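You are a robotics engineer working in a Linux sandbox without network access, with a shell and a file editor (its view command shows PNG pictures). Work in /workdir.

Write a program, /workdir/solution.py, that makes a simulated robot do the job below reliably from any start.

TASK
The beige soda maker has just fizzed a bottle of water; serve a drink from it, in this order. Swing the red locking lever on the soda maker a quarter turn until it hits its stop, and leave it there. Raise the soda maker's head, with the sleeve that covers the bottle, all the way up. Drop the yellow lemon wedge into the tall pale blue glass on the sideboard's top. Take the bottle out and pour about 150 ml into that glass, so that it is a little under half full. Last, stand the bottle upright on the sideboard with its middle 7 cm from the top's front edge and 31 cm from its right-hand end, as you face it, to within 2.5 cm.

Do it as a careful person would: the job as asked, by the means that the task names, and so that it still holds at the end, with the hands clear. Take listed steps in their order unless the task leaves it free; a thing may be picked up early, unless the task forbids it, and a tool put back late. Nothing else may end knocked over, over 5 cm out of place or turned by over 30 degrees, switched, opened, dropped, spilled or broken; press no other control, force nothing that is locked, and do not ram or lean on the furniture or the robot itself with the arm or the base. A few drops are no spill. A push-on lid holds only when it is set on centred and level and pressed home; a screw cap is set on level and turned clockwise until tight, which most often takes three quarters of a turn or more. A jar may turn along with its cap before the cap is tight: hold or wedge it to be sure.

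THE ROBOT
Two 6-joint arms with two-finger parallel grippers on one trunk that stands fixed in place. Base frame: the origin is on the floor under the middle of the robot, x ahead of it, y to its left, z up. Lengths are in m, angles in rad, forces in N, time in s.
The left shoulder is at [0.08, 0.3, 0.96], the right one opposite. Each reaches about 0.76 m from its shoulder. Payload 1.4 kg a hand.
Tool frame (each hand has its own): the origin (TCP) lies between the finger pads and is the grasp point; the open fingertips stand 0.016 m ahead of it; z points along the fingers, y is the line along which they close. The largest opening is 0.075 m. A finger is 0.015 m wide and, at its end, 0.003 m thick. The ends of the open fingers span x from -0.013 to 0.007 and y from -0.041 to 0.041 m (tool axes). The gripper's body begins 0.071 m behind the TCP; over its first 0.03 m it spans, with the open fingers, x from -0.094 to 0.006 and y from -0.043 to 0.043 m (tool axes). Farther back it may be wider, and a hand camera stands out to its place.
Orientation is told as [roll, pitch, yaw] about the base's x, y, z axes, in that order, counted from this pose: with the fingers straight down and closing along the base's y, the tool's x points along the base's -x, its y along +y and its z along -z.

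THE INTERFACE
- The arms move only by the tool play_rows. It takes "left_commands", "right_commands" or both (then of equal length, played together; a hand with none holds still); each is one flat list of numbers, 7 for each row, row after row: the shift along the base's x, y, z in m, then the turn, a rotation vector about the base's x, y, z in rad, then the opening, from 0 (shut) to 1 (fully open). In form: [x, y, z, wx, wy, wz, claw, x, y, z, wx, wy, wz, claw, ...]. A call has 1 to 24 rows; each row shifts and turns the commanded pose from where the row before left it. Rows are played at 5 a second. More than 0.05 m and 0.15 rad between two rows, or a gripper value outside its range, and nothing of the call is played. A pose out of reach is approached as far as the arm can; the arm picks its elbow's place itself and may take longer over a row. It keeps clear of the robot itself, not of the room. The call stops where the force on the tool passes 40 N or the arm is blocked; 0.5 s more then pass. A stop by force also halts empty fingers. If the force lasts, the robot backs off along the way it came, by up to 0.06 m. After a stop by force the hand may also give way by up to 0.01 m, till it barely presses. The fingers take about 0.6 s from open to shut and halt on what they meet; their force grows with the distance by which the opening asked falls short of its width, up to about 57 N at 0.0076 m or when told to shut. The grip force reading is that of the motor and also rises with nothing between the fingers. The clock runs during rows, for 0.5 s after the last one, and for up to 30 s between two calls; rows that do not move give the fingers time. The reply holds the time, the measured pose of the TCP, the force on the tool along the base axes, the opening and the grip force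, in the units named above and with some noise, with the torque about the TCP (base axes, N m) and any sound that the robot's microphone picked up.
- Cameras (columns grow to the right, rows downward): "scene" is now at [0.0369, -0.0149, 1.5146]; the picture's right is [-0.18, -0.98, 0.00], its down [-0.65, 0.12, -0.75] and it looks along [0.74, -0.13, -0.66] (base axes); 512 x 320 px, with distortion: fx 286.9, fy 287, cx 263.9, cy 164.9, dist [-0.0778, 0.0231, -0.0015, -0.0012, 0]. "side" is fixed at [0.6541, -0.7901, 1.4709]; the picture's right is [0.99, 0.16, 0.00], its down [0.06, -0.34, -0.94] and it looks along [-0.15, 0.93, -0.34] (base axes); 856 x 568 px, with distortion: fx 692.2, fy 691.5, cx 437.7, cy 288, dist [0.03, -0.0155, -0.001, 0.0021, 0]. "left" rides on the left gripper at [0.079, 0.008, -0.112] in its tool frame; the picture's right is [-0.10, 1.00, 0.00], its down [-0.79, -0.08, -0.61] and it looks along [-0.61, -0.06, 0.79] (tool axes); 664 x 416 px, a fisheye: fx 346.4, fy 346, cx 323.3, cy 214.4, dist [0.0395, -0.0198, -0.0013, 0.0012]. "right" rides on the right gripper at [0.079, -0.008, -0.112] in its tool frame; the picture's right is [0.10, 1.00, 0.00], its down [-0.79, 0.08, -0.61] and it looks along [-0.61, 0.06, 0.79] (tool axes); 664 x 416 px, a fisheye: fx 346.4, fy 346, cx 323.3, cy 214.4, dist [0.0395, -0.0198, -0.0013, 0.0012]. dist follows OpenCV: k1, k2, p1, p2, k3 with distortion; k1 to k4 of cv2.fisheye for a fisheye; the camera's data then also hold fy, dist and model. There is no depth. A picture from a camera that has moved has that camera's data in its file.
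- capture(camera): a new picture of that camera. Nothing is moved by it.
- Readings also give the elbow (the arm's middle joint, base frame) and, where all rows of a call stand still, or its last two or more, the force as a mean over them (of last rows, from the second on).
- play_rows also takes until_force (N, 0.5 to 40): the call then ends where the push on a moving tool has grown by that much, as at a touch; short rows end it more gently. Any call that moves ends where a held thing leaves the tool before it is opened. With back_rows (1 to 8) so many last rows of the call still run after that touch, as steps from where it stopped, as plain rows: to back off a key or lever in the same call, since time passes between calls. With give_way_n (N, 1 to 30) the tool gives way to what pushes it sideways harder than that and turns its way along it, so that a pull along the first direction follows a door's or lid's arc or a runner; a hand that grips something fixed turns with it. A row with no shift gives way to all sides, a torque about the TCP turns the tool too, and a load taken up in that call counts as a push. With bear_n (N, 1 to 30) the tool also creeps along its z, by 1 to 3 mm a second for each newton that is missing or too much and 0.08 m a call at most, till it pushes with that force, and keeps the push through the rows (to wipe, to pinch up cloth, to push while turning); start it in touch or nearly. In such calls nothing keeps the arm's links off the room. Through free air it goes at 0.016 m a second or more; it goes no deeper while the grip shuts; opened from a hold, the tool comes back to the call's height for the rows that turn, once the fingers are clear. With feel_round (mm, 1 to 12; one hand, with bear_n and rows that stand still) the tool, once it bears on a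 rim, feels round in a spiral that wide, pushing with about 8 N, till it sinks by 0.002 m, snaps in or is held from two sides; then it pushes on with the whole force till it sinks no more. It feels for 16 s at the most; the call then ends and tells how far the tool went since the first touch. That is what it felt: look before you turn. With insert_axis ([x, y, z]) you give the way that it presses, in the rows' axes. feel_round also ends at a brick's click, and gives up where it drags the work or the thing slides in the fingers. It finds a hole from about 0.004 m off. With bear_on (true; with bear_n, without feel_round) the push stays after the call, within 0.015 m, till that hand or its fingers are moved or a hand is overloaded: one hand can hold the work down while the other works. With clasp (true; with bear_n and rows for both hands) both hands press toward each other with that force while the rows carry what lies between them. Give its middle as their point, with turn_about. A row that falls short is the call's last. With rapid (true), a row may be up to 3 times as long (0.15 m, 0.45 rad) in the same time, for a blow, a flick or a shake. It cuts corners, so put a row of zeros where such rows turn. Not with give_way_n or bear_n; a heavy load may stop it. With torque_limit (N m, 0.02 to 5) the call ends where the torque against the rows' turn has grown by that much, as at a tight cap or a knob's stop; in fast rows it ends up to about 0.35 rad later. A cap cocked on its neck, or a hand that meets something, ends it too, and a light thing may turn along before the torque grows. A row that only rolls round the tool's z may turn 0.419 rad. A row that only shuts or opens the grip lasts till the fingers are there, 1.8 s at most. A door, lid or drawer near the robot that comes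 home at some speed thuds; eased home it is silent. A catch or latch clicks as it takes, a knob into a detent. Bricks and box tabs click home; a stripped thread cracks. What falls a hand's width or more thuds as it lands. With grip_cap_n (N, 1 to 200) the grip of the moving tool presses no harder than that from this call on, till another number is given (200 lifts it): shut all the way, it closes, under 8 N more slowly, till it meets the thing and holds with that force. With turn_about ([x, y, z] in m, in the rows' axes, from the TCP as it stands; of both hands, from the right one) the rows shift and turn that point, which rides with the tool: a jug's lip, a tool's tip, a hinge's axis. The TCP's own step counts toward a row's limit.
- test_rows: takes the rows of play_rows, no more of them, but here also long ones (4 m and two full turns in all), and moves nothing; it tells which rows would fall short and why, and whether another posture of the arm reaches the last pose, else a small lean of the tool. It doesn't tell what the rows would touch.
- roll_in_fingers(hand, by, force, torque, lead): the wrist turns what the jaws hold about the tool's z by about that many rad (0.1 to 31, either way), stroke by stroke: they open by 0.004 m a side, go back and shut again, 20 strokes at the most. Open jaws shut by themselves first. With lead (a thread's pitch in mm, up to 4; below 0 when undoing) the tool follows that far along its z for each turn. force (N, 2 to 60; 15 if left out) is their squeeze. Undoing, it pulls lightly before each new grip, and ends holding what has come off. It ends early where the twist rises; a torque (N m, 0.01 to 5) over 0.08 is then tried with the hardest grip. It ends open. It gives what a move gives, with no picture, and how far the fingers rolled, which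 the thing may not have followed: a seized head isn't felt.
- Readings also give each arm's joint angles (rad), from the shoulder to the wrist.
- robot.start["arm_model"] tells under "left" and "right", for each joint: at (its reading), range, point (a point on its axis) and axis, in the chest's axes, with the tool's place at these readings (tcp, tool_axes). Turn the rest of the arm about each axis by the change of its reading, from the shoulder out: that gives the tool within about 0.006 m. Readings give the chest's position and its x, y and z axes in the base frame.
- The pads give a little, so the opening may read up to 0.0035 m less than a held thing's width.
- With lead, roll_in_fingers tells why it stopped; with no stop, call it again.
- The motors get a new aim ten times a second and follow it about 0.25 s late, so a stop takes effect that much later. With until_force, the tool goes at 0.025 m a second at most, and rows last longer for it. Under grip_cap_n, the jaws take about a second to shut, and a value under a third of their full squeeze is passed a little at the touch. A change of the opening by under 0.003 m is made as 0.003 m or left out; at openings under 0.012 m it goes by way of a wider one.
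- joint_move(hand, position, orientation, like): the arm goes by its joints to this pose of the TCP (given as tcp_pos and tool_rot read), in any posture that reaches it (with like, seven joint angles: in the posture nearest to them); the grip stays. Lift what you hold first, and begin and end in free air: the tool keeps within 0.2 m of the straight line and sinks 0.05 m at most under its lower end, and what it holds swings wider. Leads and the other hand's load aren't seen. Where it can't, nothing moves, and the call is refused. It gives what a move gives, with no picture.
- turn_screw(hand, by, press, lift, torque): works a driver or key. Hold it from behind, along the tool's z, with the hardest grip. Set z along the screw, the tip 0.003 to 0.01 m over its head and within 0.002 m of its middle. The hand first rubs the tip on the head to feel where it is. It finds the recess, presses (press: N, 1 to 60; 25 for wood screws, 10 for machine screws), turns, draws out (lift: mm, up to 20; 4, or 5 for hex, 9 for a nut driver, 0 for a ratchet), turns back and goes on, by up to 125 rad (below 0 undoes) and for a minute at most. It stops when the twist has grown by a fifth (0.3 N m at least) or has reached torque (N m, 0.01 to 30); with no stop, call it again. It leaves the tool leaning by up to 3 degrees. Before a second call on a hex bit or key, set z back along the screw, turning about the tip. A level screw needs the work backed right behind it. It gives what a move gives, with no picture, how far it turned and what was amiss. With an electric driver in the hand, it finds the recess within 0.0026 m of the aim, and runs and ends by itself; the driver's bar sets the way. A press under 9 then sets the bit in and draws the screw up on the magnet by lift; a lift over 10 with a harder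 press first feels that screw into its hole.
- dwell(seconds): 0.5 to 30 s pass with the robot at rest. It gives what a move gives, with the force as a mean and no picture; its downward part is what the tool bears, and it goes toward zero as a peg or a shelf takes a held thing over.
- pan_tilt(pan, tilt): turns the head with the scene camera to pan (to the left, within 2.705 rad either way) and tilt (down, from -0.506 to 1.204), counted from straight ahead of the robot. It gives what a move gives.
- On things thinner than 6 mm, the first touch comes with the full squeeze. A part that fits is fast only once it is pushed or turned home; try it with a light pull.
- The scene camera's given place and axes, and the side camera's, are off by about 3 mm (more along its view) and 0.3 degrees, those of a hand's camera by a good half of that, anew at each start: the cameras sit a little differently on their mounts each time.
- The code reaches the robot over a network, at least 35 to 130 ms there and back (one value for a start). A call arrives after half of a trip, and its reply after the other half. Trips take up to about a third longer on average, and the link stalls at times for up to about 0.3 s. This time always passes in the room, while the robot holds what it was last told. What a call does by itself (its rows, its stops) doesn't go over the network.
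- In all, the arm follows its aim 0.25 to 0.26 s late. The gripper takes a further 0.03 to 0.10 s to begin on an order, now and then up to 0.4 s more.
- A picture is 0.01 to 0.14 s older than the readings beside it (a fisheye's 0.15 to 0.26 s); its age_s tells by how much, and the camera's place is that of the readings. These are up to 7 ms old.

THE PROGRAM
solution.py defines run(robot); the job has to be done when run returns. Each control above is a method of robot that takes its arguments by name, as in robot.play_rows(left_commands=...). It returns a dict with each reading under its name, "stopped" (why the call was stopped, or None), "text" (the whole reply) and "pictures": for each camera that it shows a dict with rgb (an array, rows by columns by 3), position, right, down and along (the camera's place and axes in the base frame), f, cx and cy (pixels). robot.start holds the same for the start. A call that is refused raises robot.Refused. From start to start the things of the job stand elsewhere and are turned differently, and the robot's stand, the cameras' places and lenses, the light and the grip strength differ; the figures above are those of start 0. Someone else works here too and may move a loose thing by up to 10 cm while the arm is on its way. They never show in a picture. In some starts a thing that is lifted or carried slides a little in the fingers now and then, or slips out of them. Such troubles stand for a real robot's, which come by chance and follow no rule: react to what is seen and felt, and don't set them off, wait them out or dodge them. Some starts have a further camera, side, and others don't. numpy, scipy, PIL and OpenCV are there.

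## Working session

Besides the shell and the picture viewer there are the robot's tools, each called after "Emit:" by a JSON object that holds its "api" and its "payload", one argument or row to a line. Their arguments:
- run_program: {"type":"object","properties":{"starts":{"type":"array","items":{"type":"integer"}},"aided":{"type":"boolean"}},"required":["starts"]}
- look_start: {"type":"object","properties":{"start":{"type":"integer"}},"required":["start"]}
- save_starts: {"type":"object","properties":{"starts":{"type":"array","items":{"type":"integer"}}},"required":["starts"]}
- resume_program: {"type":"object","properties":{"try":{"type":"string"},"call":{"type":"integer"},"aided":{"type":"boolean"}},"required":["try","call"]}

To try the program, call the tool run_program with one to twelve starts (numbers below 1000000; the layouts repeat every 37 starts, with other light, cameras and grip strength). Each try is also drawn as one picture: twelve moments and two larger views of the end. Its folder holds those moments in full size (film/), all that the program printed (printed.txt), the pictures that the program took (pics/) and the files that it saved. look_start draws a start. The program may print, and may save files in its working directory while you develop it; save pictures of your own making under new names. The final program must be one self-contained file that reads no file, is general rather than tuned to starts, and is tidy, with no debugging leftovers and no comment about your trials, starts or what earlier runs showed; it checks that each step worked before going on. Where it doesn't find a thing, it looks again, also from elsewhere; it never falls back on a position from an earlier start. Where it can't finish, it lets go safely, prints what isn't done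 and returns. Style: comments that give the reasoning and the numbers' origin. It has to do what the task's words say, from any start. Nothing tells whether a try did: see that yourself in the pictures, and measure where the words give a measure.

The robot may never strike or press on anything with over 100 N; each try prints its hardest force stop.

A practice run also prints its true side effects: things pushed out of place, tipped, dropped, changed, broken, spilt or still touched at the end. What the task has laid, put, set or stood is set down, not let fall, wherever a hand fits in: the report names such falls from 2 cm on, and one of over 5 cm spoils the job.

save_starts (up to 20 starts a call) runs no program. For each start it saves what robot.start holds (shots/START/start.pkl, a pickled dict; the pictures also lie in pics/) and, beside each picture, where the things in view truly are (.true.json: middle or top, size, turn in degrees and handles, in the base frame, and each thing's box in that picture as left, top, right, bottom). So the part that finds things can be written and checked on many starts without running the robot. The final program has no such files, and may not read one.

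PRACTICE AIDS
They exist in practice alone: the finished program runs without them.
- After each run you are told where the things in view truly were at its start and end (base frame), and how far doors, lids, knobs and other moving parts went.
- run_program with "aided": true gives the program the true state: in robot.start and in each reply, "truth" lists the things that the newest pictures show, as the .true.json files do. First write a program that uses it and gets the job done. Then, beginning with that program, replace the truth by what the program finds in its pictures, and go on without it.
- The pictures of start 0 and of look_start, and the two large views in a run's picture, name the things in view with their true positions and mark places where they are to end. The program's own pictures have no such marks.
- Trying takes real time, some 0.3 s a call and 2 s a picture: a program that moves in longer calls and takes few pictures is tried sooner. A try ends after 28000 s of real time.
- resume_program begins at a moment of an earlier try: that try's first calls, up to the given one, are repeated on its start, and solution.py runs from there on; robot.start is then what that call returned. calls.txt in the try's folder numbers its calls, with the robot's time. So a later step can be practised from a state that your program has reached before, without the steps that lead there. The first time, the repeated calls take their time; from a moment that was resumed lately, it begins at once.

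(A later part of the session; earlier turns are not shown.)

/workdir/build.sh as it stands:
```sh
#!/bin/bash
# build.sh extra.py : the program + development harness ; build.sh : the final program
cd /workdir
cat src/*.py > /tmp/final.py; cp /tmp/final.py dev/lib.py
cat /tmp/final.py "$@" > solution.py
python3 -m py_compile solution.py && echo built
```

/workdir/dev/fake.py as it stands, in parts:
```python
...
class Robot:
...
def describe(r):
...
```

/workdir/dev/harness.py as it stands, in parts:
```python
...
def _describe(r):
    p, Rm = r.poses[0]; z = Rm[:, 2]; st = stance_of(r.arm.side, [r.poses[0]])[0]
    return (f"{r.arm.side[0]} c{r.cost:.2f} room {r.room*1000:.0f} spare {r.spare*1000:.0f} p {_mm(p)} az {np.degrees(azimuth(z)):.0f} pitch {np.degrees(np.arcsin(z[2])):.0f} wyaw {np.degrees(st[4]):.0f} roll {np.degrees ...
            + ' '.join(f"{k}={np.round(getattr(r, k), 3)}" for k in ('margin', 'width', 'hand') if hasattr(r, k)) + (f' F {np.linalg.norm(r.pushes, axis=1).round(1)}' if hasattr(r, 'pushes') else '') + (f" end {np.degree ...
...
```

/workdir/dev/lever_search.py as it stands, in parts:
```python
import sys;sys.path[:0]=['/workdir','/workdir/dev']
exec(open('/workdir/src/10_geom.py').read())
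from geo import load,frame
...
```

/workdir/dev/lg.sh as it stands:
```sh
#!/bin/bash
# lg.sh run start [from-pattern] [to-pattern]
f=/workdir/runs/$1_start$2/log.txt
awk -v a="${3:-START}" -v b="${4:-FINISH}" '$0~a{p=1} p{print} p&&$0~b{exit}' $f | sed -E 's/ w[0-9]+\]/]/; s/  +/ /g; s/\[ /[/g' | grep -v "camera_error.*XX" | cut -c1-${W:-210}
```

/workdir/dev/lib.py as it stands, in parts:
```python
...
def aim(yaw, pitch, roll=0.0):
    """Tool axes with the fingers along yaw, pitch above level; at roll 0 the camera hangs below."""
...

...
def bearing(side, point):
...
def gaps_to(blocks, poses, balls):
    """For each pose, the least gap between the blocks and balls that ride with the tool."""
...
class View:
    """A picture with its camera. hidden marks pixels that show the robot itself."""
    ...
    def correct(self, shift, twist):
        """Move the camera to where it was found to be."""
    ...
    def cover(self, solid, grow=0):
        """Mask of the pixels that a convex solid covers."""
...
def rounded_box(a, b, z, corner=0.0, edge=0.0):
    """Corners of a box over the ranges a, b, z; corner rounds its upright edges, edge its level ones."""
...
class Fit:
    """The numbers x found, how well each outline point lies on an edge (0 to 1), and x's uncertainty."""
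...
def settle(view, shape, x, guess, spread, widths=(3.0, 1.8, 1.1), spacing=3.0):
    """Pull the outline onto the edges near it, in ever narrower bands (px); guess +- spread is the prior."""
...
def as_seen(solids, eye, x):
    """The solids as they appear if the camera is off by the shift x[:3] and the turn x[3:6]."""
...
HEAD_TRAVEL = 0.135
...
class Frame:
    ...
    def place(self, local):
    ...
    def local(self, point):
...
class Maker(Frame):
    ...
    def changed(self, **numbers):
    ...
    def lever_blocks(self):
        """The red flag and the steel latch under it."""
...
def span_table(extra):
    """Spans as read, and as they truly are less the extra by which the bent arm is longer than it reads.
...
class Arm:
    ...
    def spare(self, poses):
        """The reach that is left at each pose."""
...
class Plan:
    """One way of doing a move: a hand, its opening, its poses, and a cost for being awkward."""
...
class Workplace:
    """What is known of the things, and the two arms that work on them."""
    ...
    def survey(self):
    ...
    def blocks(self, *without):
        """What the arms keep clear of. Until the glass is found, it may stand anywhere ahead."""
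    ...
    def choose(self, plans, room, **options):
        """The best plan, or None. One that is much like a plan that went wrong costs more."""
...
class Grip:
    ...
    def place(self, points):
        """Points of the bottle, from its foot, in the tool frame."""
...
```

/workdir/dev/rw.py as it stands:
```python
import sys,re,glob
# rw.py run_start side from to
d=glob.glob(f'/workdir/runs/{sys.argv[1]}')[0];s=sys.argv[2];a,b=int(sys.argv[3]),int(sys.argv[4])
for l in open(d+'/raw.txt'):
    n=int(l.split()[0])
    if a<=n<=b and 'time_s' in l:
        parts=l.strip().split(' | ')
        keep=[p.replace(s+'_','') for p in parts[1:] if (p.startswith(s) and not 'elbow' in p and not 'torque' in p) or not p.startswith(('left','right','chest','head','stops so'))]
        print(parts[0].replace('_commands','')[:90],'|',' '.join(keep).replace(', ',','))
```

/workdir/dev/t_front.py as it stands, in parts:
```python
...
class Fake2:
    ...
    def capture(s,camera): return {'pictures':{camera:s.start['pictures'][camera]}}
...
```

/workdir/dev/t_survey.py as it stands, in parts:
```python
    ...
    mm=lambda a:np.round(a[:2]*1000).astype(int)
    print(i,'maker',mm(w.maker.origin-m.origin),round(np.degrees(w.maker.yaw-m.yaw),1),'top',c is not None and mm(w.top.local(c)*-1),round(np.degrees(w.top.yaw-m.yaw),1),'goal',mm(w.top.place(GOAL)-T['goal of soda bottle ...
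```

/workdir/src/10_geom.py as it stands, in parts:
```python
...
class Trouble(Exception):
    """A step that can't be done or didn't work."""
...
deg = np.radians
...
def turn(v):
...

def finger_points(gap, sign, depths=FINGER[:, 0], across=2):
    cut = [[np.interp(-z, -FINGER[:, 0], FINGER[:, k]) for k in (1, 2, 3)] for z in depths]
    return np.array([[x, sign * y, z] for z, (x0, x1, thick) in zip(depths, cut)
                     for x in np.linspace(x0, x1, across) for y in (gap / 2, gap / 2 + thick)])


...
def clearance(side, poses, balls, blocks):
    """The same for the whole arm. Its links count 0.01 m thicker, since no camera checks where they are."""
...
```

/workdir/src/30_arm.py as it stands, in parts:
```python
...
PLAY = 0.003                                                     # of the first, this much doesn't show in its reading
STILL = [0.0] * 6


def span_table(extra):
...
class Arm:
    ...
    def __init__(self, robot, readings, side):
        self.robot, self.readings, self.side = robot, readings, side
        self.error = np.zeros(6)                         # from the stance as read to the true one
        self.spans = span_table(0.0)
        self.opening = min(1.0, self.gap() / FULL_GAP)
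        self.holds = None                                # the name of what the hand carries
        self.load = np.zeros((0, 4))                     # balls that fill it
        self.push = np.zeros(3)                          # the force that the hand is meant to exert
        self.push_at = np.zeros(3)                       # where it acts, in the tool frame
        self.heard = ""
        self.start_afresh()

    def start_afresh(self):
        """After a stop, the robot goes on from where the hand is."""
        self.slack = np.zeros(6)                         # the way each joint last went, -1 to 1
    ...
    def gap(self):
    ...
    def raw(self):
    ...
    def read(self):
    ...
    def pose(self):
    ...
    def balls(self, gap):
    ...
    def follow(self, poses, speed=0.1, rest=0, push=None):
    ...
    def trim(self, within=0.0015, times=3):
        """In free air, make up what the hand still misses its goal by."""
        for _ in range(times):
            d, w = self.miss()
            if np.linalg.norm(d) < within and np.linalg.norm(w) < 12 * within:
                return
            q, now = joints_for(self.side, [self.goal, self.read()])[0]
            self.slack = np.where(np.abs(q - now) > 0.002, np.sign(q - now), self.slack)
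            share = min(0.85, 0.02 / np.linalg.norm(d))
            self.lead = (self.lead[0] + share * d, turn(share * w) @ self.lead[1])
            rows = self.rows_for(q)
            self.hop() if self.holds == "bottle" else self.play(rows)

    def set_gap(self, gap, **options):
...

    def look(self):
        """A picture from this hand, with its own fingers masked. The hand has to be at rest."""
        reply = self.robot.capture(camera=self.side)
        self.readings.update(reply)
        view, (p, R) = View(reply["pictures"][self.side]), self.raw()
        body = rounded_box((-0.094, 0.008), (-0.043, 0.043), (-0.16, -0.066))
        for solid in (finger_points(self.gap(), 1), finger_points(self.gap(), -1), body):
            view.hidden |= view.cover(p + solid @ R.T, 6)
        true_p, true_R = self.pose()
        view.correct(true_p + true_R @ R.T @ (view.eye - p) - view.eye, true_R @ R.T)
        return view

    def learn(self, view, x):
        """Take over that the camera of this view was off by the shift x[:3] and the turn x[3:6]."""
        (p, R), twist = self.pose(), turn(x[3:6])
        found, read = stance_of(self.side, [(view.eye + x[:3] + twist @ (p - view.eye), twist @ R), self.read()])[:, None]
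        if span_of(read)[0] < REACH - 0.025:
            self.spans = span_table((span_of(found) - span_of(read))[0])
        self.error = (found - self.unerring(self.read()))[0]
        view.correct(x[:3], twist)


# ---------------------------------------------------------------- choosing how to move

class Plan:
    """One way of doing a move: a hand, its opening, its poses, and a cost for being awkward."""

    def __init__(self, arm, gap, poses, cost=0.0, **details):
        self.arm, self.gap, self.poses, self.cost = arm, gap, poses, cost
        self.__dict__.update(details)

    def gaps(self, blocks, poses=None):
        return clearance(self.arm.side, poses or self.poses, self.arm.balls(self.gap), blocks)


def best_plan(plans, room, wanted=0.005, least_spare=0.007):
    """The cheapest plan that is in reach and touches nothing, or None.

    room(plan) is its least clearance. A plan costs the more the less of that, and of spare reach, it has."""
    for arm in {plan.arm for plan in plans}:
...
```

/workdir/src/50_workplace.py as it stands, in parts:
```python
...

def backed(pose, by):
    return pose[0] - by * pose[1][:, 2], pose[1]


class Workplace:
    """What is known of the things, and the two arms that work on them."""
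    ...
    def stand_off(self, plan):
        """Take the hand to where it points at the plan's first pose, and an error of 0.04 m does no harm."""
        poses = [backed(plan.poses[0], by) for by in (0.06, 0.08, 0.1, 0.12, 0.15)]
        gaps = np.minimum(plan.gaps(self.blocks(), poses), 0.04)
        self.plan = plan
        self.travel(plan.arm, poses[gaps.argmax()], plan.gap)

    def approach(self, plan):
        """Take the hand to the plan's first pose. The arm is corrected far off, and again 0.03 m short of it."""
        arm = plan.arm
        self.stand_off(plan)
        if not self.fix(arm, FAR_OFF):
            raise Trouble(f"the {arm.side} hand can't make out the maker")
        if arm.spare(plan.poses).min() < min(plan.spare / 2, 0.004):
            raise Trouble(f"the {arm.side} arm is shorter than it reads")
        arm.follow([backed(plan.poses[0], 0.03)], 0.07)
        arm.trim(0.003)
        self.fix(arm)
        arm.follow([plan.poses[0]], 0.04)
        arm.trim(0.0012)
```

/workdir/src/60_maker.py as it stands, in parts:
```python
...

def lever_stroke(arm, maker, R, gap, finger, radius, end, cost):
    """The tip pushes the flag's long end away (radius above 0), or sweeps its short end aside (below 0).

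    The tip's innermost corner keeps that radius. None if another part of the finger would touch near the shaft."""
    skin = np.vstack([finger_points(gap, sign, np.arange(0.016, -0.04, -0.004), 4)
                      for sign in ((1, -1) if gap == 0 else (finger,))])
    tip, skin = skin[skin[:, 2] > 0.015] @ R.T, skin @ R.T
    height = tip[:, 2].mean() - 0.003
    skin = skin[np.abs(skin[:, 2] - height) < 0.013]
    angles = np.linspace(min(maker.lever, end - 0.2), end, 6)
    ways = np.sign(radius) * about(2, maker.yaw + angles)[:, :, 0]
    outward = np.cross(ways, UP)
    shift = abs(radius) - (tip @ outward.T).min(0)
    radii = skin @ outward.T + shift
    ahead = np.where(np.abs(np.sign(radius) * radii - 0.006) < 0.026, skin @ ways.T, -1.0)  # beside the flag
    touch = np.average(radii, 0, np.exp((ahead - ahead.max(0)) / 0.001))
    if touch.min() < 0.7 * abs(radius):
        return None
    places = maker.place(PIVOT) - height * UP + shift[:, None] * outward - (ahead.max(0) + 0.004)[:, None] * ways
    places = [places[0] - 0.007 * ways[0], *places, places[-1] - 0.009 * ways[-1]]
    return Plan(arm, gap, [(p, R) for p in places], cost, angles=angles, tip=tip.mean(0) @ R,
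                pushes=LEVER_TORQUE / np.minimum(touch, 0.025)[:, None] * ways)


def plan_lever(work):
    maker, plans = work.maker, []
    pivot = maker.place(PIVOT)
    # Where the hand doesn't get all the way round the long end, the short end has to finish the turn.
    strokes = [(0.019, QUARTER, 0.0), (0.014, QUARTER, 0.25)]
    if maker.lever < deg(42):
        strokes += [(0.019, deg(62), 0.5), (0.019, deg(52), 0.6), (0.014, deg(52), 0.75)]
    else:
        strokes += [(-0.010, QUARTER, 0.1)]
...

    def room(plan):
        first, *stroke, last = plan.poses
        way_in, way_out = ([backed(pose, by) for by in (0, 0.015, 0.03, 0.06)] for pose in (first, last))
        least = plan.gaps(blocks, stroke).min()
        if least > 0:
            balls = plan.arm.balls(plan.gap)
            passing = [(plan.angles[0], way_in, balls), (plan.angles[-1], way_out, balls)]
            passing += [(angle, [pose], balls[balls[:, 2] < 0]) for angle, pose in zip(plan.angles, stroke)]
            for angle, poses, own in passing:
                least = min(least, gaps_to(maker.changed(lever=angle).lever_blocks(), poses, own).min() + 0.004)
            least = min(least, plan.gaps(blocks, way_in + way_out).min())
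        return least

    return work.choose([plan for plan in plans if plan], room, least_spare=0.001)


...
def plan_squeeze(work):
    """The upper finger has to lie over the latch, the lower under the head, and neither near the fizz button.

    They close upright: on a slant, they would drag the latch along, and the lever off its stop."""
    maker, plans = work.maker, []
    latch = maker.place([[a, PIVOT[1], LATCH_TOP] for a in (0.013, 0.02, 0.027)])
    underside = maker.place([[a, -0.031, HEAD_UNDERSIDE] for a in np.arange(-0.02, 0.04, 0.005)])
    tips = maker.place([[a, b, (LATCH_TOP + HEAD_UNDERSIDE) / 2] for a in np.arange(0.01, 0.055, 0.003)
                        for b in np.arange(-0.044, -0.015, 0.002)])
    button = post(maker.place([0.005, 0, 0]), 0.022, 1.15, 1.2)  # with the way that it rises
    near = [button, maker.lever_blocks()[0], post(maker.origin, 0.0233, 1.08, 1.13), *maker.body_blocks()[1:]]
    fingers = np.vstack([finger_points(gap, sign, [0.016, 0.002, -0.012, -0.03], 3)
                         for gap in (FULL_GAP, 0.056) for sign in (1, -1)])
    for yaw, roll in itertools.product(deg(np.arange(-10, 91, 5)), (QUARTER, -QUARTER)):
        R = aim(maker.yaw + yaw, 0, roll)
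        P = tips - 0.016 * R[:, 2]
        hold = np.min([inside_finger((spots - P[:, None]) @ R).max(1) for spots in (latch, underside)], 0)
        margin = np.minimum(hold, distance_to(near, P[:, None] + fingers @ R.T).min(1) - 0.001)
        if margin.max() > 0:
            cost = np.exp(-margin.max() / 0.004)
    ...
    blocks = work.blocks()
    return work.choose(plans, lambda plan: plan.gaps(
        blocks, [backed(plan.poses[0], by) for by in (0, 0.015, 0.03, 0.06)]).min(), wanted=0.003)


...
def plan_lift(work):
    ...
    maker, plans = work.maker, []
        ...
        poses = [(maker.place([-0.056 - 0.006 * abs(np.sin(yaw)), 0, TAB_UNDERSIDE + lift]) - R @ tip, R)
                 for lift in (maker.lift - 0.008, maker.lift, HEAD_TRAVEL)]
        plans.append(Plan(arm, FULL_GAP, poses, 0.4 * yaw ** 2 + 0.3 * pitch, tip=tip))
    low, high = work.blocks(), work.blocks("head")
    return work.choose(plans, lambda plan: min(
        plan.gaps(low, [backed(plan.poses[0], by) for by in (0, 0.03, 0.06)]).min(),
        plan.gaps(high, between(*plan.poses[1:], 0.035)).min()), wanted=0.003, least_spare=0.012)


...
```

```bash
cd /workdir; cp -r src /tmp/src_042; python3 - <<'E'
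import re
def sub(f,a,b,n=1):
    s=open(f).read();assert s.count(a)>=1,(f,a);
    if n==1: assert s.count(a)==1,(f,a,s.count(a))
    open(f,'w').write(s.replace(a,b))
g='src/10_geom.py'
sub(g,'''

def finger_points(''','''# Its outline in the hand's camera: out along the inner face, round the tip, and back along the outer face.
FINGER_OUTLINE = np.array([[-39.5, 0.6, -30], [-7.5, 0.6, 16.7], [5.4, 0.6, 16.7], [5.4, 3.3, 16.7],
                           [7, 7.3, -13], [9, 18.2, -45]]) / 1000


def finger_points(''')
a='src/30_arm.py'
sub(a,'''STILL = [0.0] * 6
''','''STILL = [0.0] * 6
HAND_CAMERA_ERROR = np.repeat([0.0015, deg(0.17)], 3)            # as the robot's description gives it
''')
sub(a,'''        self.heard = ""
        self.start_afresh()
''','''        self.heard = ""
        self.camera = Fit(np.zeros(6))                   # how far the camera is off on its mount
        self.start_afresh()
        self.in_tool_frame(robot.start["pictures"][side])
''')
s=open(a).read()
i=s.index('    def look(self):');j=s.index('    def learn(self')
s=s[:i]+'''    def in_tool_frame(self, picture):
        """The view from this hand, its fingers masked. The open fingers' clearest outline tells how the camera sits."""
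        view, (p, R) = View(picture), self.raw()
        view.correct((view.eye - p) @ R - view.eye, R.T)
        if self.gap() > 0.05:
            corners = FINGER_OUTLINE + [0, self.gap() / 2, 0]
            edges = {f"clear edge {k} {sign}": np.linspace(*corners[k:k + 2], 3) * [1, sign, 1]
                     for k in range(len(corners) - 1) for sign in (1, -1)}
            fit = settle(view, lambda x: as_seen(edges, view.eye, x), self.camera.x, np.zeros(6), HAND_CAMERA_ERROR,
                         (5, 3, 1.8, 1.1))
            if fit.score > max(self.camera.score, 0.8):
                self.camera = fit
        view.correct(self.camera.x[:3], turn(self.camera.x[3:]))
        body = rounded_box((-0.094, 0.008), (-0.043, 0.043), (-0.16, -0.066))
        for solid in (finger_points(self.gap(), 1), finger_points(self.gap(), -1), body):
            view.hidden |= view.cover(solid, 6)
        return view

    def look(self):
        """A picture from this hand, which has to be at rest."""
        reply = self.robot.capture(camera=self.side)
        self.readings.update(reply)
        view, (p, R) = self.in_tool_frame(reply["pictures"][self.side]), self.pose()
        view.correct(p + R @ view.eye - view.eye, R)
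        return view

'''+s[j:]
open(a,'w').write(s)
sub(a,'''            share = min(0.85, 0.02 / np.linalg.norm(d))
            self.lead = (self.lead[0] + share * d, turn(share * w) @ self.lead[1])
''','''            share = min(0.85, 0.02 / np.linalg.norm(d))
            if self.holds != "bottle" and np.linalg.norm(self.lead[0] + share * d) > 0.011:  # friction takes 0.008 m
                raise Trouble(f"something holds the {self.side} hand back")
            self.lead = (self.lead[0] + share * d, turn(share * w) @ self.lead[1])
''')
sub(a,'''        self.arm, self.gap, self.poses, self.cost = arm, gap, poses, cost
        self.__dict__.update(details)
''','''        self.arm, self.gap, self.poses, self.cost = arm, gap, poses, cost
        self.rise = 0.0  # the least slope at which the hand comes down to its first pose
        self.__dict__.update(details)

    def backed(self, by, k=0):
        return backed(self.poses[k], by, self.rise)
''')
sub(a,'''# ---------------------------------------------------------------- choosing how to move
''','''# ---------------------------------------------------------------- choosing how to move

def backed(pose, by, rise=0.0):
    """The pose drawn back along the fingers, but at no less than that slope."""
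    return pose[0] - by * np.minimum(pose[1][:, 2], [1, 1, -rise]), pose[1]

''')
sub(a,'''        return clearance(self.arm.side, poses or self.poses, self.arm.balls(self.gap), blocks)
''','''        return clearance(self.arm.side, poses or self.poses, self.arm.balls(self.gap), blocks)

    def way_in(self, blocks, k=0):
        """The clearance on the way to a pose. It counts for less far from it, where the hand goes less exactly."""
        by = np.array([0, 0.015, 0.03, 0.06, 0.1])
        return (self.gaps(blocks, [self.backed(d, k) for d in by]) / np.minimum(1 + by / 0.04, 2)).min()
''')
w='src/50_workplace.py'
sub(w,'''def backed(pose, by):
    return pose[0] - by * pose[1][:, 2], pose[1]


''','')
sub(w,"poses = [backed(plan.poses[0], by) for by in (0.06, 0.08, 0.1, 0.12, 0.15)]","poses = [plan.backed(by) for by in (0.06, 0.08, 0.1, 0.12, 0.15)]")
sub(w,"arm.follow([backed(plan.poses[0], 0.03)], 0.07)","arm.follow([plan.backed(0.03)], 0.07)")
sub(w,'''            raise Trouble(f"the {arm.side} arm is shorter than it reads")''','''            self.plan = None  # the plan wasn't at fault
            raise Trouble(f"the {arm.side} arm is shorter than it reads")''')
E
sed -n 1,60p dev/t_lever.py; cat dev/fake_patch.py
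```

```text
from fake import *
import itertools
deg=np.radians
def setup(i):
    r=Robot(i);r.cpu={};r.inside_plan=True;r.bad=[];r.seq=[]
    w=S.Workplace(r);w.survey();return w
def room_of(work,plan):
    maker=work.maker;blocks=work.blocks('lever');backed=S.backed
    first, *stroke, last = plan.poses
    ways_in = [[backed(pose, by) for by in (0, 0.015, 0.03, 0.06)] for pose in (first, last)]
    least = plan.gaps(blocks, stroke).min()
    if least > 0:
        balls = plan.arm.balls(plan.gap)
        for angle, poses, own in [(plan.angles[0], ways_in[0], balls), (plan.angles[-1], ways_in[1], balls),
                                  *((angle, [pose], balls[balls[:, 2] < 0]) for angle, pose in zip(plan.angles, stroke))]:
            least = min(least, S.gaps_to(maker.changed(lever=angle).lever_blocks(), poses, own).min() + 0.004)
        least = min(least, plan.gaps(blocks, ways_in[0] + ways_in[1]).min())
    return least
if __name__=='__main__':
  for i in eval(sys.argv[1]):
    w=setup(i);m=w.maker
    for end in (40,50,62):
      out=[]
      for arm in w.arms:
        for off,pitch,roll in itertools.product(deg(np.arange(-20,41,5)),deg(np.arange(0,46,7.5)),deg(np.arange(-105,106,15))):
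            R_=S.aim(S.bearing(arm.side,m.place(S.PIVOT))+off,pitch,roll)
            if arm.spare([(m.place(S.PIVOT)-0.05*R_[:,2],R_)])[0]<0.01: continue
            for gap,f in ((0,1),(.075,1),(.075,-1)):
                p=S.lever_stroke(arm,m,R_,gap,f,0.021,deg(end),0)
                sp=arm.spare(p.poses).min()
                if sp>0.004:
                    rm=room_of(w,p)
                    out.append((np.exp(-max(rm,0)/0.005)+np.exp(-sp/0.012),arm.side,round(np.degrees(off)),round(np.degrees(pitch)),round(np.degrees(roll)),gap,f,round(rm*1000,1),round(sp*1000,1)))
      print(i,end);[print('   ',round(o[0],2),*o[1:]) for o in sorted(out)[:3]]
S.find_maker=lambda v:(S.Maker(*R.L['maker']),np.zeros(6))
S.find_top=lambda v,m:S.Frame(*R.L['top'])
S.bottle_holds=lambda v,f:400.
S.find_glass=lambda v,s:R.L['glass']
S.find_lemon=lambda v,ok:R.L['lemon'] and S.Frame(*R.L['lemon'])
S.find_again=lambda v,so,foot,w:foot
W.locate_maker=lambda w:w.picture()
def fix(w,arm,off=None,solids=None): R.t+=1;return arm.look()
W.fix=fix
def measure(w,arm,name,expected,off=None): R.t+=1.5;arm.look();return expected,0.01
W.measure=measure
S.touch_down=lambda arm,pose:(arm.follow([pose],0.05,rest=1),pose)[1]
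lg=S.Arm.let_go
def let_go(arm,gap):
    p,Rm=arm.pose()
    if arm.holds=='wedge': R.L['lemon']=None if p[2]>0.95 else (*(p+Rm@S.PINCH)[:2],S.azimuth(Rm@(arm.load[-1,:3]-arm.load[0,:3])))
    lg(arm,gap)
S.Arm.let_go=let_go
S.floor_colours=lambda v,g:np.arange(10.)*(R.L['lemon'] is None)
S.seek=lambda *a,**k:S.Fit(np.zeros(6),np.ones(100))
def water_in(v,g):
    R.w=getattr(R,'w',0)+18
    return R.w if R.w>60 else None
S.water_in=water_in
S.sight_grip=lambda w,a:a.look()
```

```bash
cd /workdir; cat > /tmp/sub.py <<'E'
def sub(f,a,b,n=1):
    f='/workdir/src/'+f if not f.startswith('/') else f
    s=open(f).read();assert s.count(a)>=1,(f,a)
    if n==1: assert s.count(a)==1,(f,a,s.count(a))
    open(f,'w').write(s.replace(a,b))
def between(f,a,b,new):
    f='/workdir/src/'+f if not f.startswith('/') else f
    s=open(f).read();i=s.index(a);j=s.index(b,i);open(f,'w').write(s[:i]+new+s[j:])
E
cp /tmp/sub.py dev/sub.py; cd dev; python3 - <<'E'
from sub import *
m='60_maker.py'
sub(m,"height = tip[:, 2].mean() - 0.003","height = tip[:, 2].min() - 0.002  # it reaches 0.01 m down the flag")
sub(m,"return Plan(arm, gap, [(p, R) for p in places], cost, angles=angles, tip=tip.mean(0) @ R,","return Plan(arm, gap, [(p, R) for p in places], cost, rise=0.2, angles=angles, tip=tip.mean(0) @ R,")
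between(m,"    def room(plan):\n        first, *stroke","    return work.choose([plan for plan in plans if plan]",'''    def room(plan):
        stroke, balls = plan.poses[1:-1], plan.arm.balls(plan.gap)
        least = plan.gaps(blocks, stroke).min()
        if least > 0:
            passing = [(plan.angles[k], [plan.backed(by, k) for by in (0, 0.015, 0.03)], balls) for k in (0, -1)]
            passing += [(angle, [pose], balls[balls[:, 2] < 0]) for angle, pose in zip(plan.angles, stroke)]
            for angle, poses, own in passing:
                least = min(least, gaps_to(maker.changed(lever=angle).lever_blocks(), poses, own).min() + 0.004)
            least = min(least, plan.way_in(blocks), plan.way_in(blocks, -1))
        return least

''')
sub(m,'''    return work.choose(plans, lambda plan: plan.gaps(
        blocks, [backed(plan.poses[0], by) for by in (0, 0.015, 0.03, 0.06)]).min(), wanted=0.003)''','''    return work.choose(plans, lambda plan: plan.way_in(blocks), wanted=0.003)''')
sub(m,'''    return work.choose(plans, lambda plan: min(
        plan.gaps(low, [backed(plan.poses[0], by) for by in (0, 0.03, 0.06)]).min(),
        plan.gaps(high, between(*plan.poses[1:], 0.035)).min()), wanted=0.003, least_spare=0.012)''','''    return work.choose(plans, lambda plan: min(plan.way_in(low), plan.gaps(high, between(*plan.poses[1:], 0.035)).min()),
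                       wanted=0.003, least_spare=0.012)''')
sub(m,"for lift in (maker.lift - 0.008, maker.lift, HEAD_TRAVEL)]","for lift in (maker.lift - 0.011, maker.lift, HEAD_TRAVEL)]")
E
cd ..; ./build.sh dev/harness.py; cat > dev/t_lever.py <<'E'
from fake import *
deg=np.radians
def setup(i,short=0):
    r=Robot(i);r.cpu={};r.inside_plan=True;r.bad=[];r.seq=[]
    w=S.Workplace(r);w.survey()
    for a in w.arms: a.error=np.array([0,-short,0,0,0,0.]);a.spans=S.span_table(-short)
    return w
if __name__=='__main__':
  for i in eval(sys.argv[1]):
    for short in eval(sys.argv[2]):
      for lever in eval(sys.argv[3]):
        w=setup(i,short/1000);w.maker.lever=deg(lever);t=time.time();r=S.plan_lever(w)
        print(i,short,lever,f"{r.arm.side[0]} c{r.cost:.2f} room {r.room*1000:.0f} spare {r.spare*1000:.0f} "+describe(r)+f" tip {w.maker.local(r.poses[0][0]+r.poses[0][1]@r.tip)}" if r else 'NONE','%.1fs'%(time.time()-t),flush=True)
E
cd dev; python3 t_lever.py "[13,26,2,3,9,11,18,27,36]" "[0,16]" "[0,55,70]" | sed -E 's/F \[.*\] end/end/'
```

```text
built
13 0 0 l c1.34 room 6 spare 14 az -15 pitch 18 wyaw 7 roll 92 gap 0.075  end 52 tip [ 0.037 -0.084  1.188] 2.1s
13 0 55 l c0.77 room 5 spare 21 az -15 pitch 10 wyaw 2 roll 0 gap 0.075  end 90 tip [ 0.049 -0.039  1.194] 1.4s
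13 0 70 l c0.64 room 9 spare 15 az 5 pitch 10 wyaw 24 roll 5 gap 0.000  end 90 tip [ 0.045 -0.035  1.194] 1.5s
13 16 0 NONE 1.2s
13 16 55 NONE 1.0s
13 16 70 l c1.48 room 5 spare 2 az -20 pitch 10 wyaw -4 roll -1 gap 0.075  end 90 tip [ 0.044 -0.042  1.194] 1.1s
26 0 0 l c0.82 room 8 spare 26 az -13 pitch -0 wyaw 15 roll 90 gap 0.000  end 62 tip [ 0.037 -0.084  1.19 ] 3.9s
26 0 55 l c0.56 room 9 spare 20 az -8 pitch -0 wyaw 16 roll 0 gap 0.075  end 90 tip [ 0.05  -0.039  1.195] 3.5s
26 0 70 l c0.32 room 9 spare 38 az -8 pitch -0 wyaw 9 roll -30 gap 0.000  end 90 tip [ 0.046 -0.035  1.195] 5.5s
26 16 0 l c1.14 room 7 spare 17 az -13 pitch 18 wyaw 14 roll 95 gap 0.075  end 62 tip [ 0.037 -0.084  1.188] 5.0s
26 16 55 l c0.70 room 5 spare 28 az -13 pitch 10 wyaw 9 roll 2 gap 0.075  end 90 tip [ 0.049 -0.039  1.194] 3.5s
26 16 70 l c0.59 room 7 spare 20 az 22 pitch -0 wyaw 47 roll -90 gap 0.000  end 90 tip [ 0.045 -0.029  1.19 ] 3.5s
2 0 0 l c0.85 room 8 spare 30 az -9 pitch 10 wyaw 16 roll 3 gap 0.000  end 62 tip [ 0.037 -0.08   1.194] 6.5s
2 0 55 l c0.58 room 4 spare 32 az -24 pitch -0 wyaw -7 roll 30 gap 0.000  end 90 tip [ 0.05  -0.038  1.195] 5.2s
2 0 70 l c0.32 room 9 spare 36 az -9 pitch -0 wyaw 9 roll -30 gap 0.000  end 90 tip [ 0.046 -0.035  1.195] 3.8s
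2 16 0 l c1.21 room 8 spare 16 az -14 pitch 18 wyaw 14 roll 95 gap 0.075  end 52 tip [ 0.037 -0.084  1.188] 4.4s
2 16 55 l c0.72 room 5 spare 26 az -14 pitch 10 wyaw 9 roll 2 gap 0.075  end 90 tip [ 0.049 -0.039  1.194] 3.5s
2 16 70 l c0.64 room 7 spare 18 az 21 pitch -0 wyaw 47 roll -90 gap 0.000  end 90 tip [ 0.045 -0.029  1.19 ] 3.7s
3 0 0 l c0.86 room 8 spare 28 az -9 pitch 10 wyaw 16 roll 3 gap 0.000  end 62 tip [ 0.037 -0.08   1.194] 4.9s
3 0 55 l c0.59 room 4 spare 31 az -24 pitch -0 wyaw -7 roll 30 gap 0.000  end 90 tip [ 0.05  -0.038  1.195] 3.2s
3 0 70 l c0.33 room 9 spare 35 az -9 pitch -0 wyaw 9 roll -30 gap 0.000  end 90 tip [ 0.046 -0.035  1.195] 4.4s
3 16 0 l c1.25 room 8 spare 15 az -14 pitch 18 wyaw 14 roll 95 gap 0.075  end 52 tip [ 0.037 -0.084  1.188] 2.9s
3 16 55 l c0.73 room 5 spare 25 az -14 pitch 10 wyaw 9 roll 2 gap 0.075  end 90 tip [ 0.049 -0.039  1.194] 1.9s
3 16 70 l c0.66 room 5 spare 33 az -19 pitch 10 wyaw 3 roll 1 gap 0.075  end 90 tip [ 0.044 -0.042  1.194] 2.3s
9 0 0 l c0.85 room 8 spare 29 az -9 pitch 10 wyaw 16 roll 3 gap 0.000  end 62 tip [ 0.037 -0.08   1.194] 3.4s
9 0 55 l c0.59 room 4 spare 32 az -24 pitch -0 wyaw -7 roll 30 gap 0.000  end 90 tip [ 0.05  -0.038  1.195] 2.7s
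9 0 70 l c0.32 room 9 spare 36 az -9 pitch -0 wyaw 9 roll -30 gap 0.000  end 90 tip [ 0.046 -0.035  1.195] 2.5s
9 16 0 l c1.22 room 8 spare 16 az -14 pitch 18 wyaw 14 roll 95 gap 0.075  end 52 tip [ 0.037 -0.084  1.188] 2.7s
9 16 55 l c0.72 room 5 spare 26 az -14 pitch 10 wyaw 9 roll 2 gap 0.075  end 90 tip [ 0.049 -0.039  1.194] 2.0s
9 16 70 l c0.64 room 7 spare 18 az 21 pitch -0 wyaw 47 roll -90 gap 0.000  end 90 tip [ 0.045 -0.029  1.19 ] 2.2s
11 0 0 l c1.52 room 7 spare 13 az -9 pitch 26 wyaw 15 roll -22 gap 0.075  end 52 tip [ 0.036 -0.077  1.194] 2.6s
11 0 55 l c0.85 room 5 spare 17 az -14 pitch 10 wyaw 9 roll 2 gap 0.075  end 90 tip [ 0.049 -0.039  1.194] 1.9s
11 0 70 l c0.73 room 5 spare 24 az -19 pitch 10 wyaw 3 roll 0 gap 0.075  end 90 tip [ 0.044 -0.042  1.194] 2.0s
11 16 0 NONE 1.2s
11 16 55 NONE 1.0s
11 16 70 l c1.69 room 3 spare 1 az -24 pitch 10 wyaw -4 roll -1 gap 0.075  end 90 tip [ 0.044 -0.042  1.194] 1.1s
18 0 0 l c0.80 room 8 spare 27 az -13 pitch -0 wyaw 15 roll 90 gap 0.000  end 62 tip [ 0.037 -0.084  1.19 ] 3.3s
18 0 55 l c0.55 room 9 spare 21 az -8 pitch -0 wyaw 16 roll 0 gap 0.075  end 90 tip [ 0.05  -0.039  1.195] 2.6s
18 0 70 l c0.32 room 9 spare 39 az -8 pitch -0 wyaw 9 roll -30 gap 0.000  end 90 tip [ 0.046 -0.035  1.195] 2.5s
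18 16 0 l c1.11 room 7 spare 18 az -13 pitch 18 wyaw 14 roll 95 gap 0.075  end 62 tip [ 0.037 -0.084  1.188] 2.4s
18 16 55 l c0.70 room 5 spare 29 az -13 pitch 10 wyaw 9 roll 2 gap 0.075  end 90 tip [ 0.049 -0.039  1.194] 1.9s
18 16 70 l c0.57 room 7 spare 21 az 22 pitch -0 wyaw 47 roll -90 gap 0.000  end 90 tip [ 0.045 -0.029  1.19 ] 1.9s
27 0 0 l c1.35 room 6 spare 13 az -15 pitch 18 wyaw 7 roll 92 gap 0.075  end 52 tip [ 0.037 -0.084  1.188] 2.4s
27 0 55 l c0.78 room 5 spare 20 az -15 pitch 10 wyaw 2 roll 0 gap 0.075  end 90 tip [ 0.049 -0.039  1.194] 1.5s
27 0 70 l c0.65 room 9 spare 14 az 5 pitch 10 wyaw 24 roll 5 gap 0.000  end 90 tip [ 0.045 -0.035  1.194] 1.6s
27 16 0 NONE 1.2s
27 16 55 NONE 1.0s
27 16 70 l c1.68 room 2 spare 2 az -25 pitch 10 wyaw -11 roll -2 gap 0.075  end 90 tip [ 0.044 -0.042  1.194] 1.1s
36 0 0 l c0.65 room 8 spare 15 az 24 pitch 10 wyaw 52 roll 13 gap 0.075  end 90 tip [ 0.037 -0.079  1.194] 2.7s
36 0 55 l c0.50 room 8 spare 25 az -6 pitch -0 wyaw 16 roll 0 gap 0.075  end 90 tip [ 0.05  -0.039  1.195] 2.4s
36 0 70 l c0.31 room 9 spare 43 az -6 pitch -0 wyaw 9 roll -30 gap 0.000  end 90 tip [ 0.046 -0.035  1.195] 2.3s
36 16 0 l c0.97 room 8 spare 24 az -11 pitch 18 wyaw 14 roll 95 gap 0.075  end 62 tip [ 0.037 -0.084  1.188] 2.0s
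36 16 55 l c0.64 room 5 spare 38 az -16 pitch 10 wyaw 2 roll 0 gap 0.075  end 90 tip [ 0.049 -0.039  1.194] 1.6s
36 16 70 l c0.46 room 9 spare 26 az 24 pitch -0 wyaw 47 roll -90 gap 0.000  end 90 tip [ 0.044 -0.029  1.19 ] 1.7s
```

```bash
cd /workdir; python3 - <<'E'
import glob,re,numpy as np
out={}
for f in sorted(glob.glob('/workdir/runs/0[34]*/log.txt')):
    st=f.split('/')[-2].split('start')[1]
    for l in open(f):
        m=re.search(r'learn (\w) cap \d+ moved \[.*?\] total \[(.*?)\] \[(.*?)\] at \[(.*?)\]',l)
        if m and (st,m[1]) not in out:
            t,p=(np.array(m[k].split(),float) for k in (2,4));sh=np.array([80,300 if m[1]=='l' else -300,960]);u=(p-sh)/np.linalg.norm(p-sh)
            out[st,m[1]]=round(t@u)
print(out);v=np.array(list(out.values()));print(v.mean(),v.std())
E
```

```text
{('2', 'l'): 5, ('0', 'l'): -4, ('0', 'r'): 0, ('1', 'r'): 4, ('1', 'l'): 4, ('10', 'r'): -7, ('10', 'l'): 13, ('11', 'l'): -21, ('14', 'r'): 24, ('14', 'l'): 11, ('20', 'r'): 0, ('23', 'r'): 13, ('23', 'l'): -11, ('13', 'l'): -14, ('5', 'r'): 9, ('5', 'l'): 5, ('20', 'l'): -7, ('26', 'l'): -5, ('26', 'r'): 18, ('3', 'l'): 1, ('33', 'r'): 4, ('33', 'l'): 0, ('7', 'r'): 1, ('7', 'l'): 2}
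1.875 9.909223397084826
```

```bash
cd /workdir/dev; cat > t_lever2.py <<'E'
from t_lever import *
import itertools,inspect
src=open('/workdir/src/60_maker.py').read();src=src[src.index('def lever_stroke'):src.index('def plan_lever')]
exec(src.replace('end, cost):','end, cost, dip):').replace('- 0.002  # it','- 0.012 + dip  # it'),S.__dict__)
def room(work,plan):
    maker=work.maker;blocks=work.blocks('lever')
    stroke, balls = plan.poses[1:-1], plan.arm.balls(plan.gap)
    least = plan.gaps(blocks, stroke).min()
    if least > 0:
        passing = [(plan.angles[k], [plan.backed(by, k) for by in (0, 0.015, 0.03)], balls) for k in (0, -1)]
        passing += [(angle, [pose], balls[balls[:, 2] < 0]) for angle, pose in zip(plan.angles, stroke)]
        for angle, poses, own in passing:
            least = min(least, S.gaps_to(maker.changed(lever=angle).lever_blocks(), poses, own).min() + 0.004)
        least = min(least, plan.way_in(blocks), plan.way_in(blocks, -1))
    return least
for lever,strokes in eval(sys.argv[3]):
  w=setup(int(sys.argv[1]),int(sys.argv[2])/1000);m=w.maker;m.lever=deg(lever);arm=w.arms[0]
  for (radius,end),dip in itertools.product(strokes,(0.01,0.006)):
    out=[]
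    for off,pitch,roll in itertools.product(deg(np.arange(-20,21,5)),deg(np.arange(6,35,4)),deg(np.arange(-105,106,15))):
        R_=S.aim(S.bearing(arm.side,m.place(S.PIVOT))+off,pitch,roll)
        if arm.spare([(m.place(S.PIVOT)-0.04*R_[:,2],R_)])[0]<0.0: continue
        for gap,f in ((0,1),(.075,1),(.075,-1)):
            p=S.lever_stroke(arm,m,R_,gap,f,radius,deg(end),0,dip)
            if p: out.append((arm.spare(p.poses).min(),p,(round(np.degrees(off)),round(np.degrees(pitch)),round(np.degrees(roll)),gap,f)))
    print(lever,radius,end,dip,end=': ');n=0
    for sp,p,d in sorted(out,key=lambda o:-o[0]):
        rm=room(w,p)
        if rm>0.002:
            print('%.1f %.1f'%(sp*1e3,rm*1e3),d,end='; ');n+=1
            if n==3: break
    print(flush=True)
E
python3 t_lever2.py 11 20 "[(0,[(0.019,52),(0.014,52),(0.014,40),(0.010,45)]),(40,[(-0.010,90),(-0.013,90),(0.012,62)]),(55,[(-0.010,90),(-0.013,90)]),(70,[(-0.010,90),(-0.013,90)])]"
```

```text
0 0.019 52 0.01: -19.6 2.1 (0, 22, 90, 0.075, -1); -21.0 4.3 (5, 26, -30, 0.075, 1); -22.0 2.0 (0, 18, 75, 0.075, -1); 
0 0.019 52 0.006: -20.1 2.3 (0, 26, 90, 0.075, -1); -20.9 2.1 (0, 22, 90, 0.075, -1); -23.5 4.6 (0, 18, 75, 0.075, -1); 
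0 0.014 52 0.01: -16.5 3.0 (5, 26, -30, 0.075, 1); -17.5 5.1 (0, 18, 75, 0.075, -1); -19.0 2.5 (5, 22, -30, 0.075, 1); 
0 0.014 52 0.006: -15.0 2.2 (0, 22, 75, 0.075, -1); -19.1 5.3 (0, 18, 75, 0.075, -1); -19.5 3.1 (0, 22, 15, 0.075, 1); 
0 0.014 40 0.01: -14.1 3.7 (5, 30, -30, 0.075, 1); -14.8 3.9 (5, 26, -30, 0.075, 1); -15.9 5.7 (0, 18, 75, 0.075, -1); 
0 0.014 40 0.006: -13.4 3.7 (0, 22, 75, 0.075, -1); -13.6 4.5 (5, 26, -45, 0.075, 1); -14.6 2.0 (0, 22, 90, 0.075, -1); 
0 0.01 45 0.01: -13.2 3.4 (0, 18, 75, 0.075, -1); -14.1 2.6 (-5, 14, 15, 0.075, 1); -14.5 4.1 (5, 22, 75, 0.075, -1); 
0 0.01 45 0.006: -10.6 3.4 (0, 22, 75, 0.075, -1); -10.9 2.5 (5, 26, -45, 0.075, 1); -12.5 2.4 (-5, 18, 60, 0.075, -1); 
40 -0.01 90 0.01: 
40 -0.01 90 0.006: 
40 -0.013 90 0.01: -18.8 4.4 (5, 10, 0, 0.075, 1); -24.8 2.6 (10, 10, 15, 0.075, 1); -25.1 3.4 (10, 10, 0, 0.075, 1); 
40 -0.013 90 0.006: -12.8 3.1 (5, 14, 0, 0.075, 1); -16.7 2.5 (-5, 6, 45, 0, 1); -18.2 4.1 (0, 6, 45, 0, 1); 
40 0.012 62 0.01: -19.9 4.4 (5, 26, 90, 0.075, -1); -21.8 5.8 (5, 18, 75, 0.075, -1); -26.0 3.4 (5, 10, 90, 0, 1); 
40 0.012 62 0.006: -19.4 2.0 (5, 22, 75, 0.075, -1); -23.4 7.4 (5, 18, 75, 0.075, -1); -26.3 3.9 (10, 22, 75, 0.075, -1); 
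55 -0.01 90 0.01: -16.7 4.7 (5, 10, 0, 0.075, 1); -16.7 4.5 (10, 14, 15, 0.075, 1); -20.5 2.2 (-10, 6, 30, 0, 1); 
55 -0.01 90 0.006: -10.8 4.0 (5, 14, 0, 0.075, 1); -13.3 2.8 (10, 18, 15, 0.075, 1); -15.2 3.0 (-5, 10, -15, 0.075, 1); 
55 -0.013 90 0.01: -9.5 2.4 (0, 10, 0, 0.075, 1); -13.7 4.5 (10, 14, 15, 0.075, 1); -13.9 4.7 (5, 10, 0, 0.075, 1); 
55 -0.013 90 0.006: -2.9 2.1 (5, 18, 15, 0.075, 1); -7.9 4.0 (5, 14, 0, 0.075, 1); -8.0 2.6 (10, 14, 30, 0.075, -1); 
70 -0.01 90 0.01: -5.8 2.3 (5, 14, 15, 0.075, 1); -6.1 2.7 (-5, 10, 0, 0.075, 1); -7.6 2.9 (20, 10, -75, 0.075, 1); 
70 -0.01 90 0.006: -2.6 2.8 (5, 18, 15, 0.075, 1); -3.2 4.0 (0, 14, 0, 0.075, 1); -6.4 2.1 (10, 14, 30, 0.075, -1); 
70 -0.013 90 0.01: -1.9 2.1 (10, 14, 30, 0.075, -1); -2.0 3.2 (-10, 10, 0, 0.075, 1); -3.1 3.6 (5, 14, 15, 0.075, 1); 
70 -0.013 90 0.006: 2.7 3.7 (-5, 14, 0, 0.075, 1); 1.2 2.3 (20, 14, -75, 0.075, 1); 0.1 2.8 (5, 18, 15, 0.075, 1); 
```

```bash
cd /workdir; bash dev/lg.sh 036 11 | grep -v camera_error | head -40 | cut -c1-190; python3 dev/rw.py 036_start11 left 5 22 | sed -E 's/force.*joint angles/ q/; s/left joints.*//'; python3 dev/rw.py 042_start13 left 13 21 | sed -E 's/force.*joint angles/ q/; s/left joints.*//'; cat dev/t_dls.py | head -40
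```

```text
[0 0s] START lever 0 pivot [742 62] lift 0 wedge [481 210 867] glass [648 -136 925] bottle [692 120 989]
[3 0s] bottle_holds 398.99326258019136
[4 0s] find_glass [657 -140 0] true [648 -136 925]
[4 0s] BEGIN swing_lever
[4 0s] plan_lever l c1.72 room 4 spare 9 p [708 45 1218] az -19 pitch 22 wyaw 7 roll 93 gap 0.075 force=2.381 end 52
[8 13s] learn l cap 5 moved [-34 6 25] total [-34 6 25] [-1.6 -5.4 0.1] at [543 95 1182]
[9 16s] trim miss [1 0 1] [-0.3 -0.1 0. ] lead [0 0 0]
[10 16s] learn l cap 6 moved [1 1 -2] total [-34 1 24] [-0.9 -5.3 -0.5] at [682 55 1204]
[14 22s] trim miss [1 -2 4] [-0.4 -0.9 -0.1] lead [-3 0 9]
[16 30s] !! ['stopped in row 15 (left hand): the arm was blocked; the commanded pose is now the measured one']
[16 30s] TROUBLE swing_lever the left hand was stopped: stopped in row 15 (left hand): the arm was blocked; the commanded pose is now the measured one | lever 0 pivot [742 62] lift 0 wedge [
[17 32s] BEGIN swing_lever
[17 32s] plan_lever NONE
[17 32s] TROUBLE swing_lever no hand gets at the lever | lever 0 pivot [742 62] lift 0 wedge [481 210 867] glass [648 -136 925] bottle [692 120 989]
[18 34s] BEGIN swing_lever
[18 34s] plan_lever NONE
[18 34s] TROUBLE swing_lever no hand gets at the lever | lever 0 pivot [742 62] lift 0 wedge [481 210 867] glass [648 -136 925] bottle [692 120 989]
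[18 34s] BEGIN swing_lever
[18 34s] plan_lever NONE
[18 34s] TROUBLE swing_lever no hand gets at the lever | lever 0 pivot [742 62] lift 0 wedge [481 210 867] glass [648 -136 925] bottle [692 120 989]
[18 34s] BEGIN swing_lever
[18 34s] plan_lever NONE
[18 34s] TROUBLE swing_lever no hand gets at the lever | lever 0 pivot [742 62] lift 0 wedge [481 210 867] glass [648 -136 925] bottle [692 120 989]
[18 34s] FINISH lever 0 pivot [742 62] lift 0 wedge [481 210 867] glass [648 -136 925] bottle [692 120 989]
5 play_rows {'right': 2} time_s: 4.4 | tcp_pos: [0.401,0.2971,0.8945] tool_rot: [-0.007,-0.007,-0.012]  q: [0.005,0.464,0.0,1.59,1.08,1.564,-0.005]
6 play_rows {'right': 12} time_s: 7.4 | tcp_pos: [0.401,0.2971,0.8945] tool_rot: [-0.007,-0.007,-0.012]  q: [0.005,0.464,0.0,1.59,1.08,1.564,-0.005]
7 play_rows {'left': 23} time_s: 12.9 | tcp_pos: [0.5771,0.0894,1.1569] tool_rot: [1.941,-0.002,-1.904]  q: [0.515,0.412,0.0,1.951,-1.168,1.742,-1.635] 
9 play_rows {'left': 11} time_s: 16.5 | tcp_pos: [0.7161,0.0543,1.1794] tool_rot: [1.852,-0.009,-1.902]  q: [0.449,0.869,0.0,1.011,-0.592,1.684,-1.595] 
11 play_rows {'left': 9} time_s: 19.8 | tcp_pos: [0.7466,0.0432,1.1811] tool_rot: [1.825,-0.007,-1.89]  q: [0.445,1.107,0.0,0.536,-0.33,1.695,-1.595] 
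12 play_rows {'left': 1} time_s: 20.7 | tcp_pos: [0.7415,0.046,1.1972] tool_rot: [1.883,-0.024,-1.899]  q: [0.443,1.082,0.0,0.569,-0.393,1.689,-1.583] 
13 play_rows {'left': 1} time_s: 21.4 | tcp_pos: [0.7439,0.0452,1.193] tool_rot: [1.866,-0.016,-1.892]  q: [0.445,1.1,0.0,0.534,-0.36,1.693,-1.592] 
14 play_rows {'left': 1} time_s: 22.3 | tcp_pos: [0.7414,0.0463,1.1904] tool_rot: [1.846,-0.014,-1.892]  q: [0.445,1.059,0.0,0.606,-0.372,1.695,-1.592] 
15 play_rows {'left': 12} time_s: 25.6 | tcp_pos: [0.7505,0.0484,1.1967] tool_rot: [1.878,-0.017,-1.898]  q: [0.433,1.215,0.0,0.304,-0.257,1.679,-1.587] 
16 play_rows {'left': 15} time_s: 29.7 | tcp_pos: [0.6971,0.0614,1.1482] tool_rot: [1.827,-0.011,-1.894]  q: [0.454,0.785,0.0,1.262,-0.737,1.7,-1.595] 
17 play_rows {'left': 7} time_s: 31.7 | tcp_pos: [0.6244,0.083,1.1315] tool_rot: [1.853,-0.014,-1.894]  q: [0.482,0.548,0.0,1.761,-1.025,1.728,-1.602] 
18 play_rows {'left': 7} time_s: 34.4 | tcp_pos: [0.5494,0.106,1.1108] tool_rot: [1.864,-0.01,-1.894]  q: [0.52,0.36,0.0,2.168,-1.255,1.763,-1.618] 
13 play_rows {'left': 21} time_s: 26.0 | tcp_pos: [0.5981,0.1319,1.1423] tool_rot: [2.004,0.029,-1.829]  q: [0.419,0.506,0.0,1.944,-1.316,1.703,-1.667] 
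15 play_rows {'left': 9} time_s: 29.1 | tcp_pos: [0.7025,0.1106,1.1962] tool_rot: [2.006,0.031,-1.822]  q: [0.377,0.796,0.0,1.22,-0.881,1.672,-1.651] 
17 play_rows {'left': 5} time_s: 31.4 | tcp_pos: [0.7279,0.0963,1.2124] tool_rot: [1.99,0.037,-1.806]  q: [0.387,0.93,0.0,0.899,-0.681,1.695,-1.667] 
18 play_rows {'left': 1} time_s: 32.2 | tcp_pos: [0.7284,0.0947,1.2135] tool_rot: [1.993,0.035,-1.808]  q: [0.389,0.941,0.0,0.881,-0.677,1.696,-1.665] 
19 play_rows {'left': 16} time_s: 36.0 | tcp_pos: [0.7477,0.0847,1.2097] tool_rot: [1.985,0.037,-1.808]  q: [0.393,1.108,0.0,0.571,-0.525,1.7,-1.667] 
20 play_rows {'left': 12} time_s: 39.0 | tcp_pos: [0.6834,0.104,1.1811] tool_rot: [1.988,0.035,-1.805]  q: [0.408,0.742,0.0,1.363,-0.955,1.716,-1.672] 
import sys;sys.path[:0]=['/workdir','/workdir/dev']
from offs import *
L=UPPER_ARM+FOREARM
def lin(side,read,true,lam=0.0124):
    q,qt=joints_for(side,[read,true])[0];d=qt-q
    a,b=q[1],q[1]+q[2]-FOREARM_KINK
    J=np.array([[UPPER_ARM*np.cos(a)+FOREARM*np.cos(b),FOREARM*np.cos(b)],[-UPPER_ARM*np.sin(a)-FOREARM*np.sin(b),-FOREARM*np.sin(b)]])
    return q,d,J@d[1:3]
for s in sys.argv[1:]:
    R=pickle.load(open(f'/workdir/runs/{s}/refit.pk','rb'))
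    for r in sorted(R,key=lambda r:r['side']):
        if r['held']: continue
        q,d,e=lin(r['side'],r['read'],r['true'])
        print(s[9:],r['side'][0],r['n'],'bend %.2f tip %3.0f q5 %4.0f roll %4.0f'%(q[2]-0.24,np.degrees(q[1:4].sum()),np.degrees(q[3]),np.degrees(q[5])),'e',(r['err'][1:3]*1000).round(),'lin',(e*1000).round(),'sw,tip,yaw,roll',np.degrees(r['err'][[0,3,4,5]]).round(1))
```

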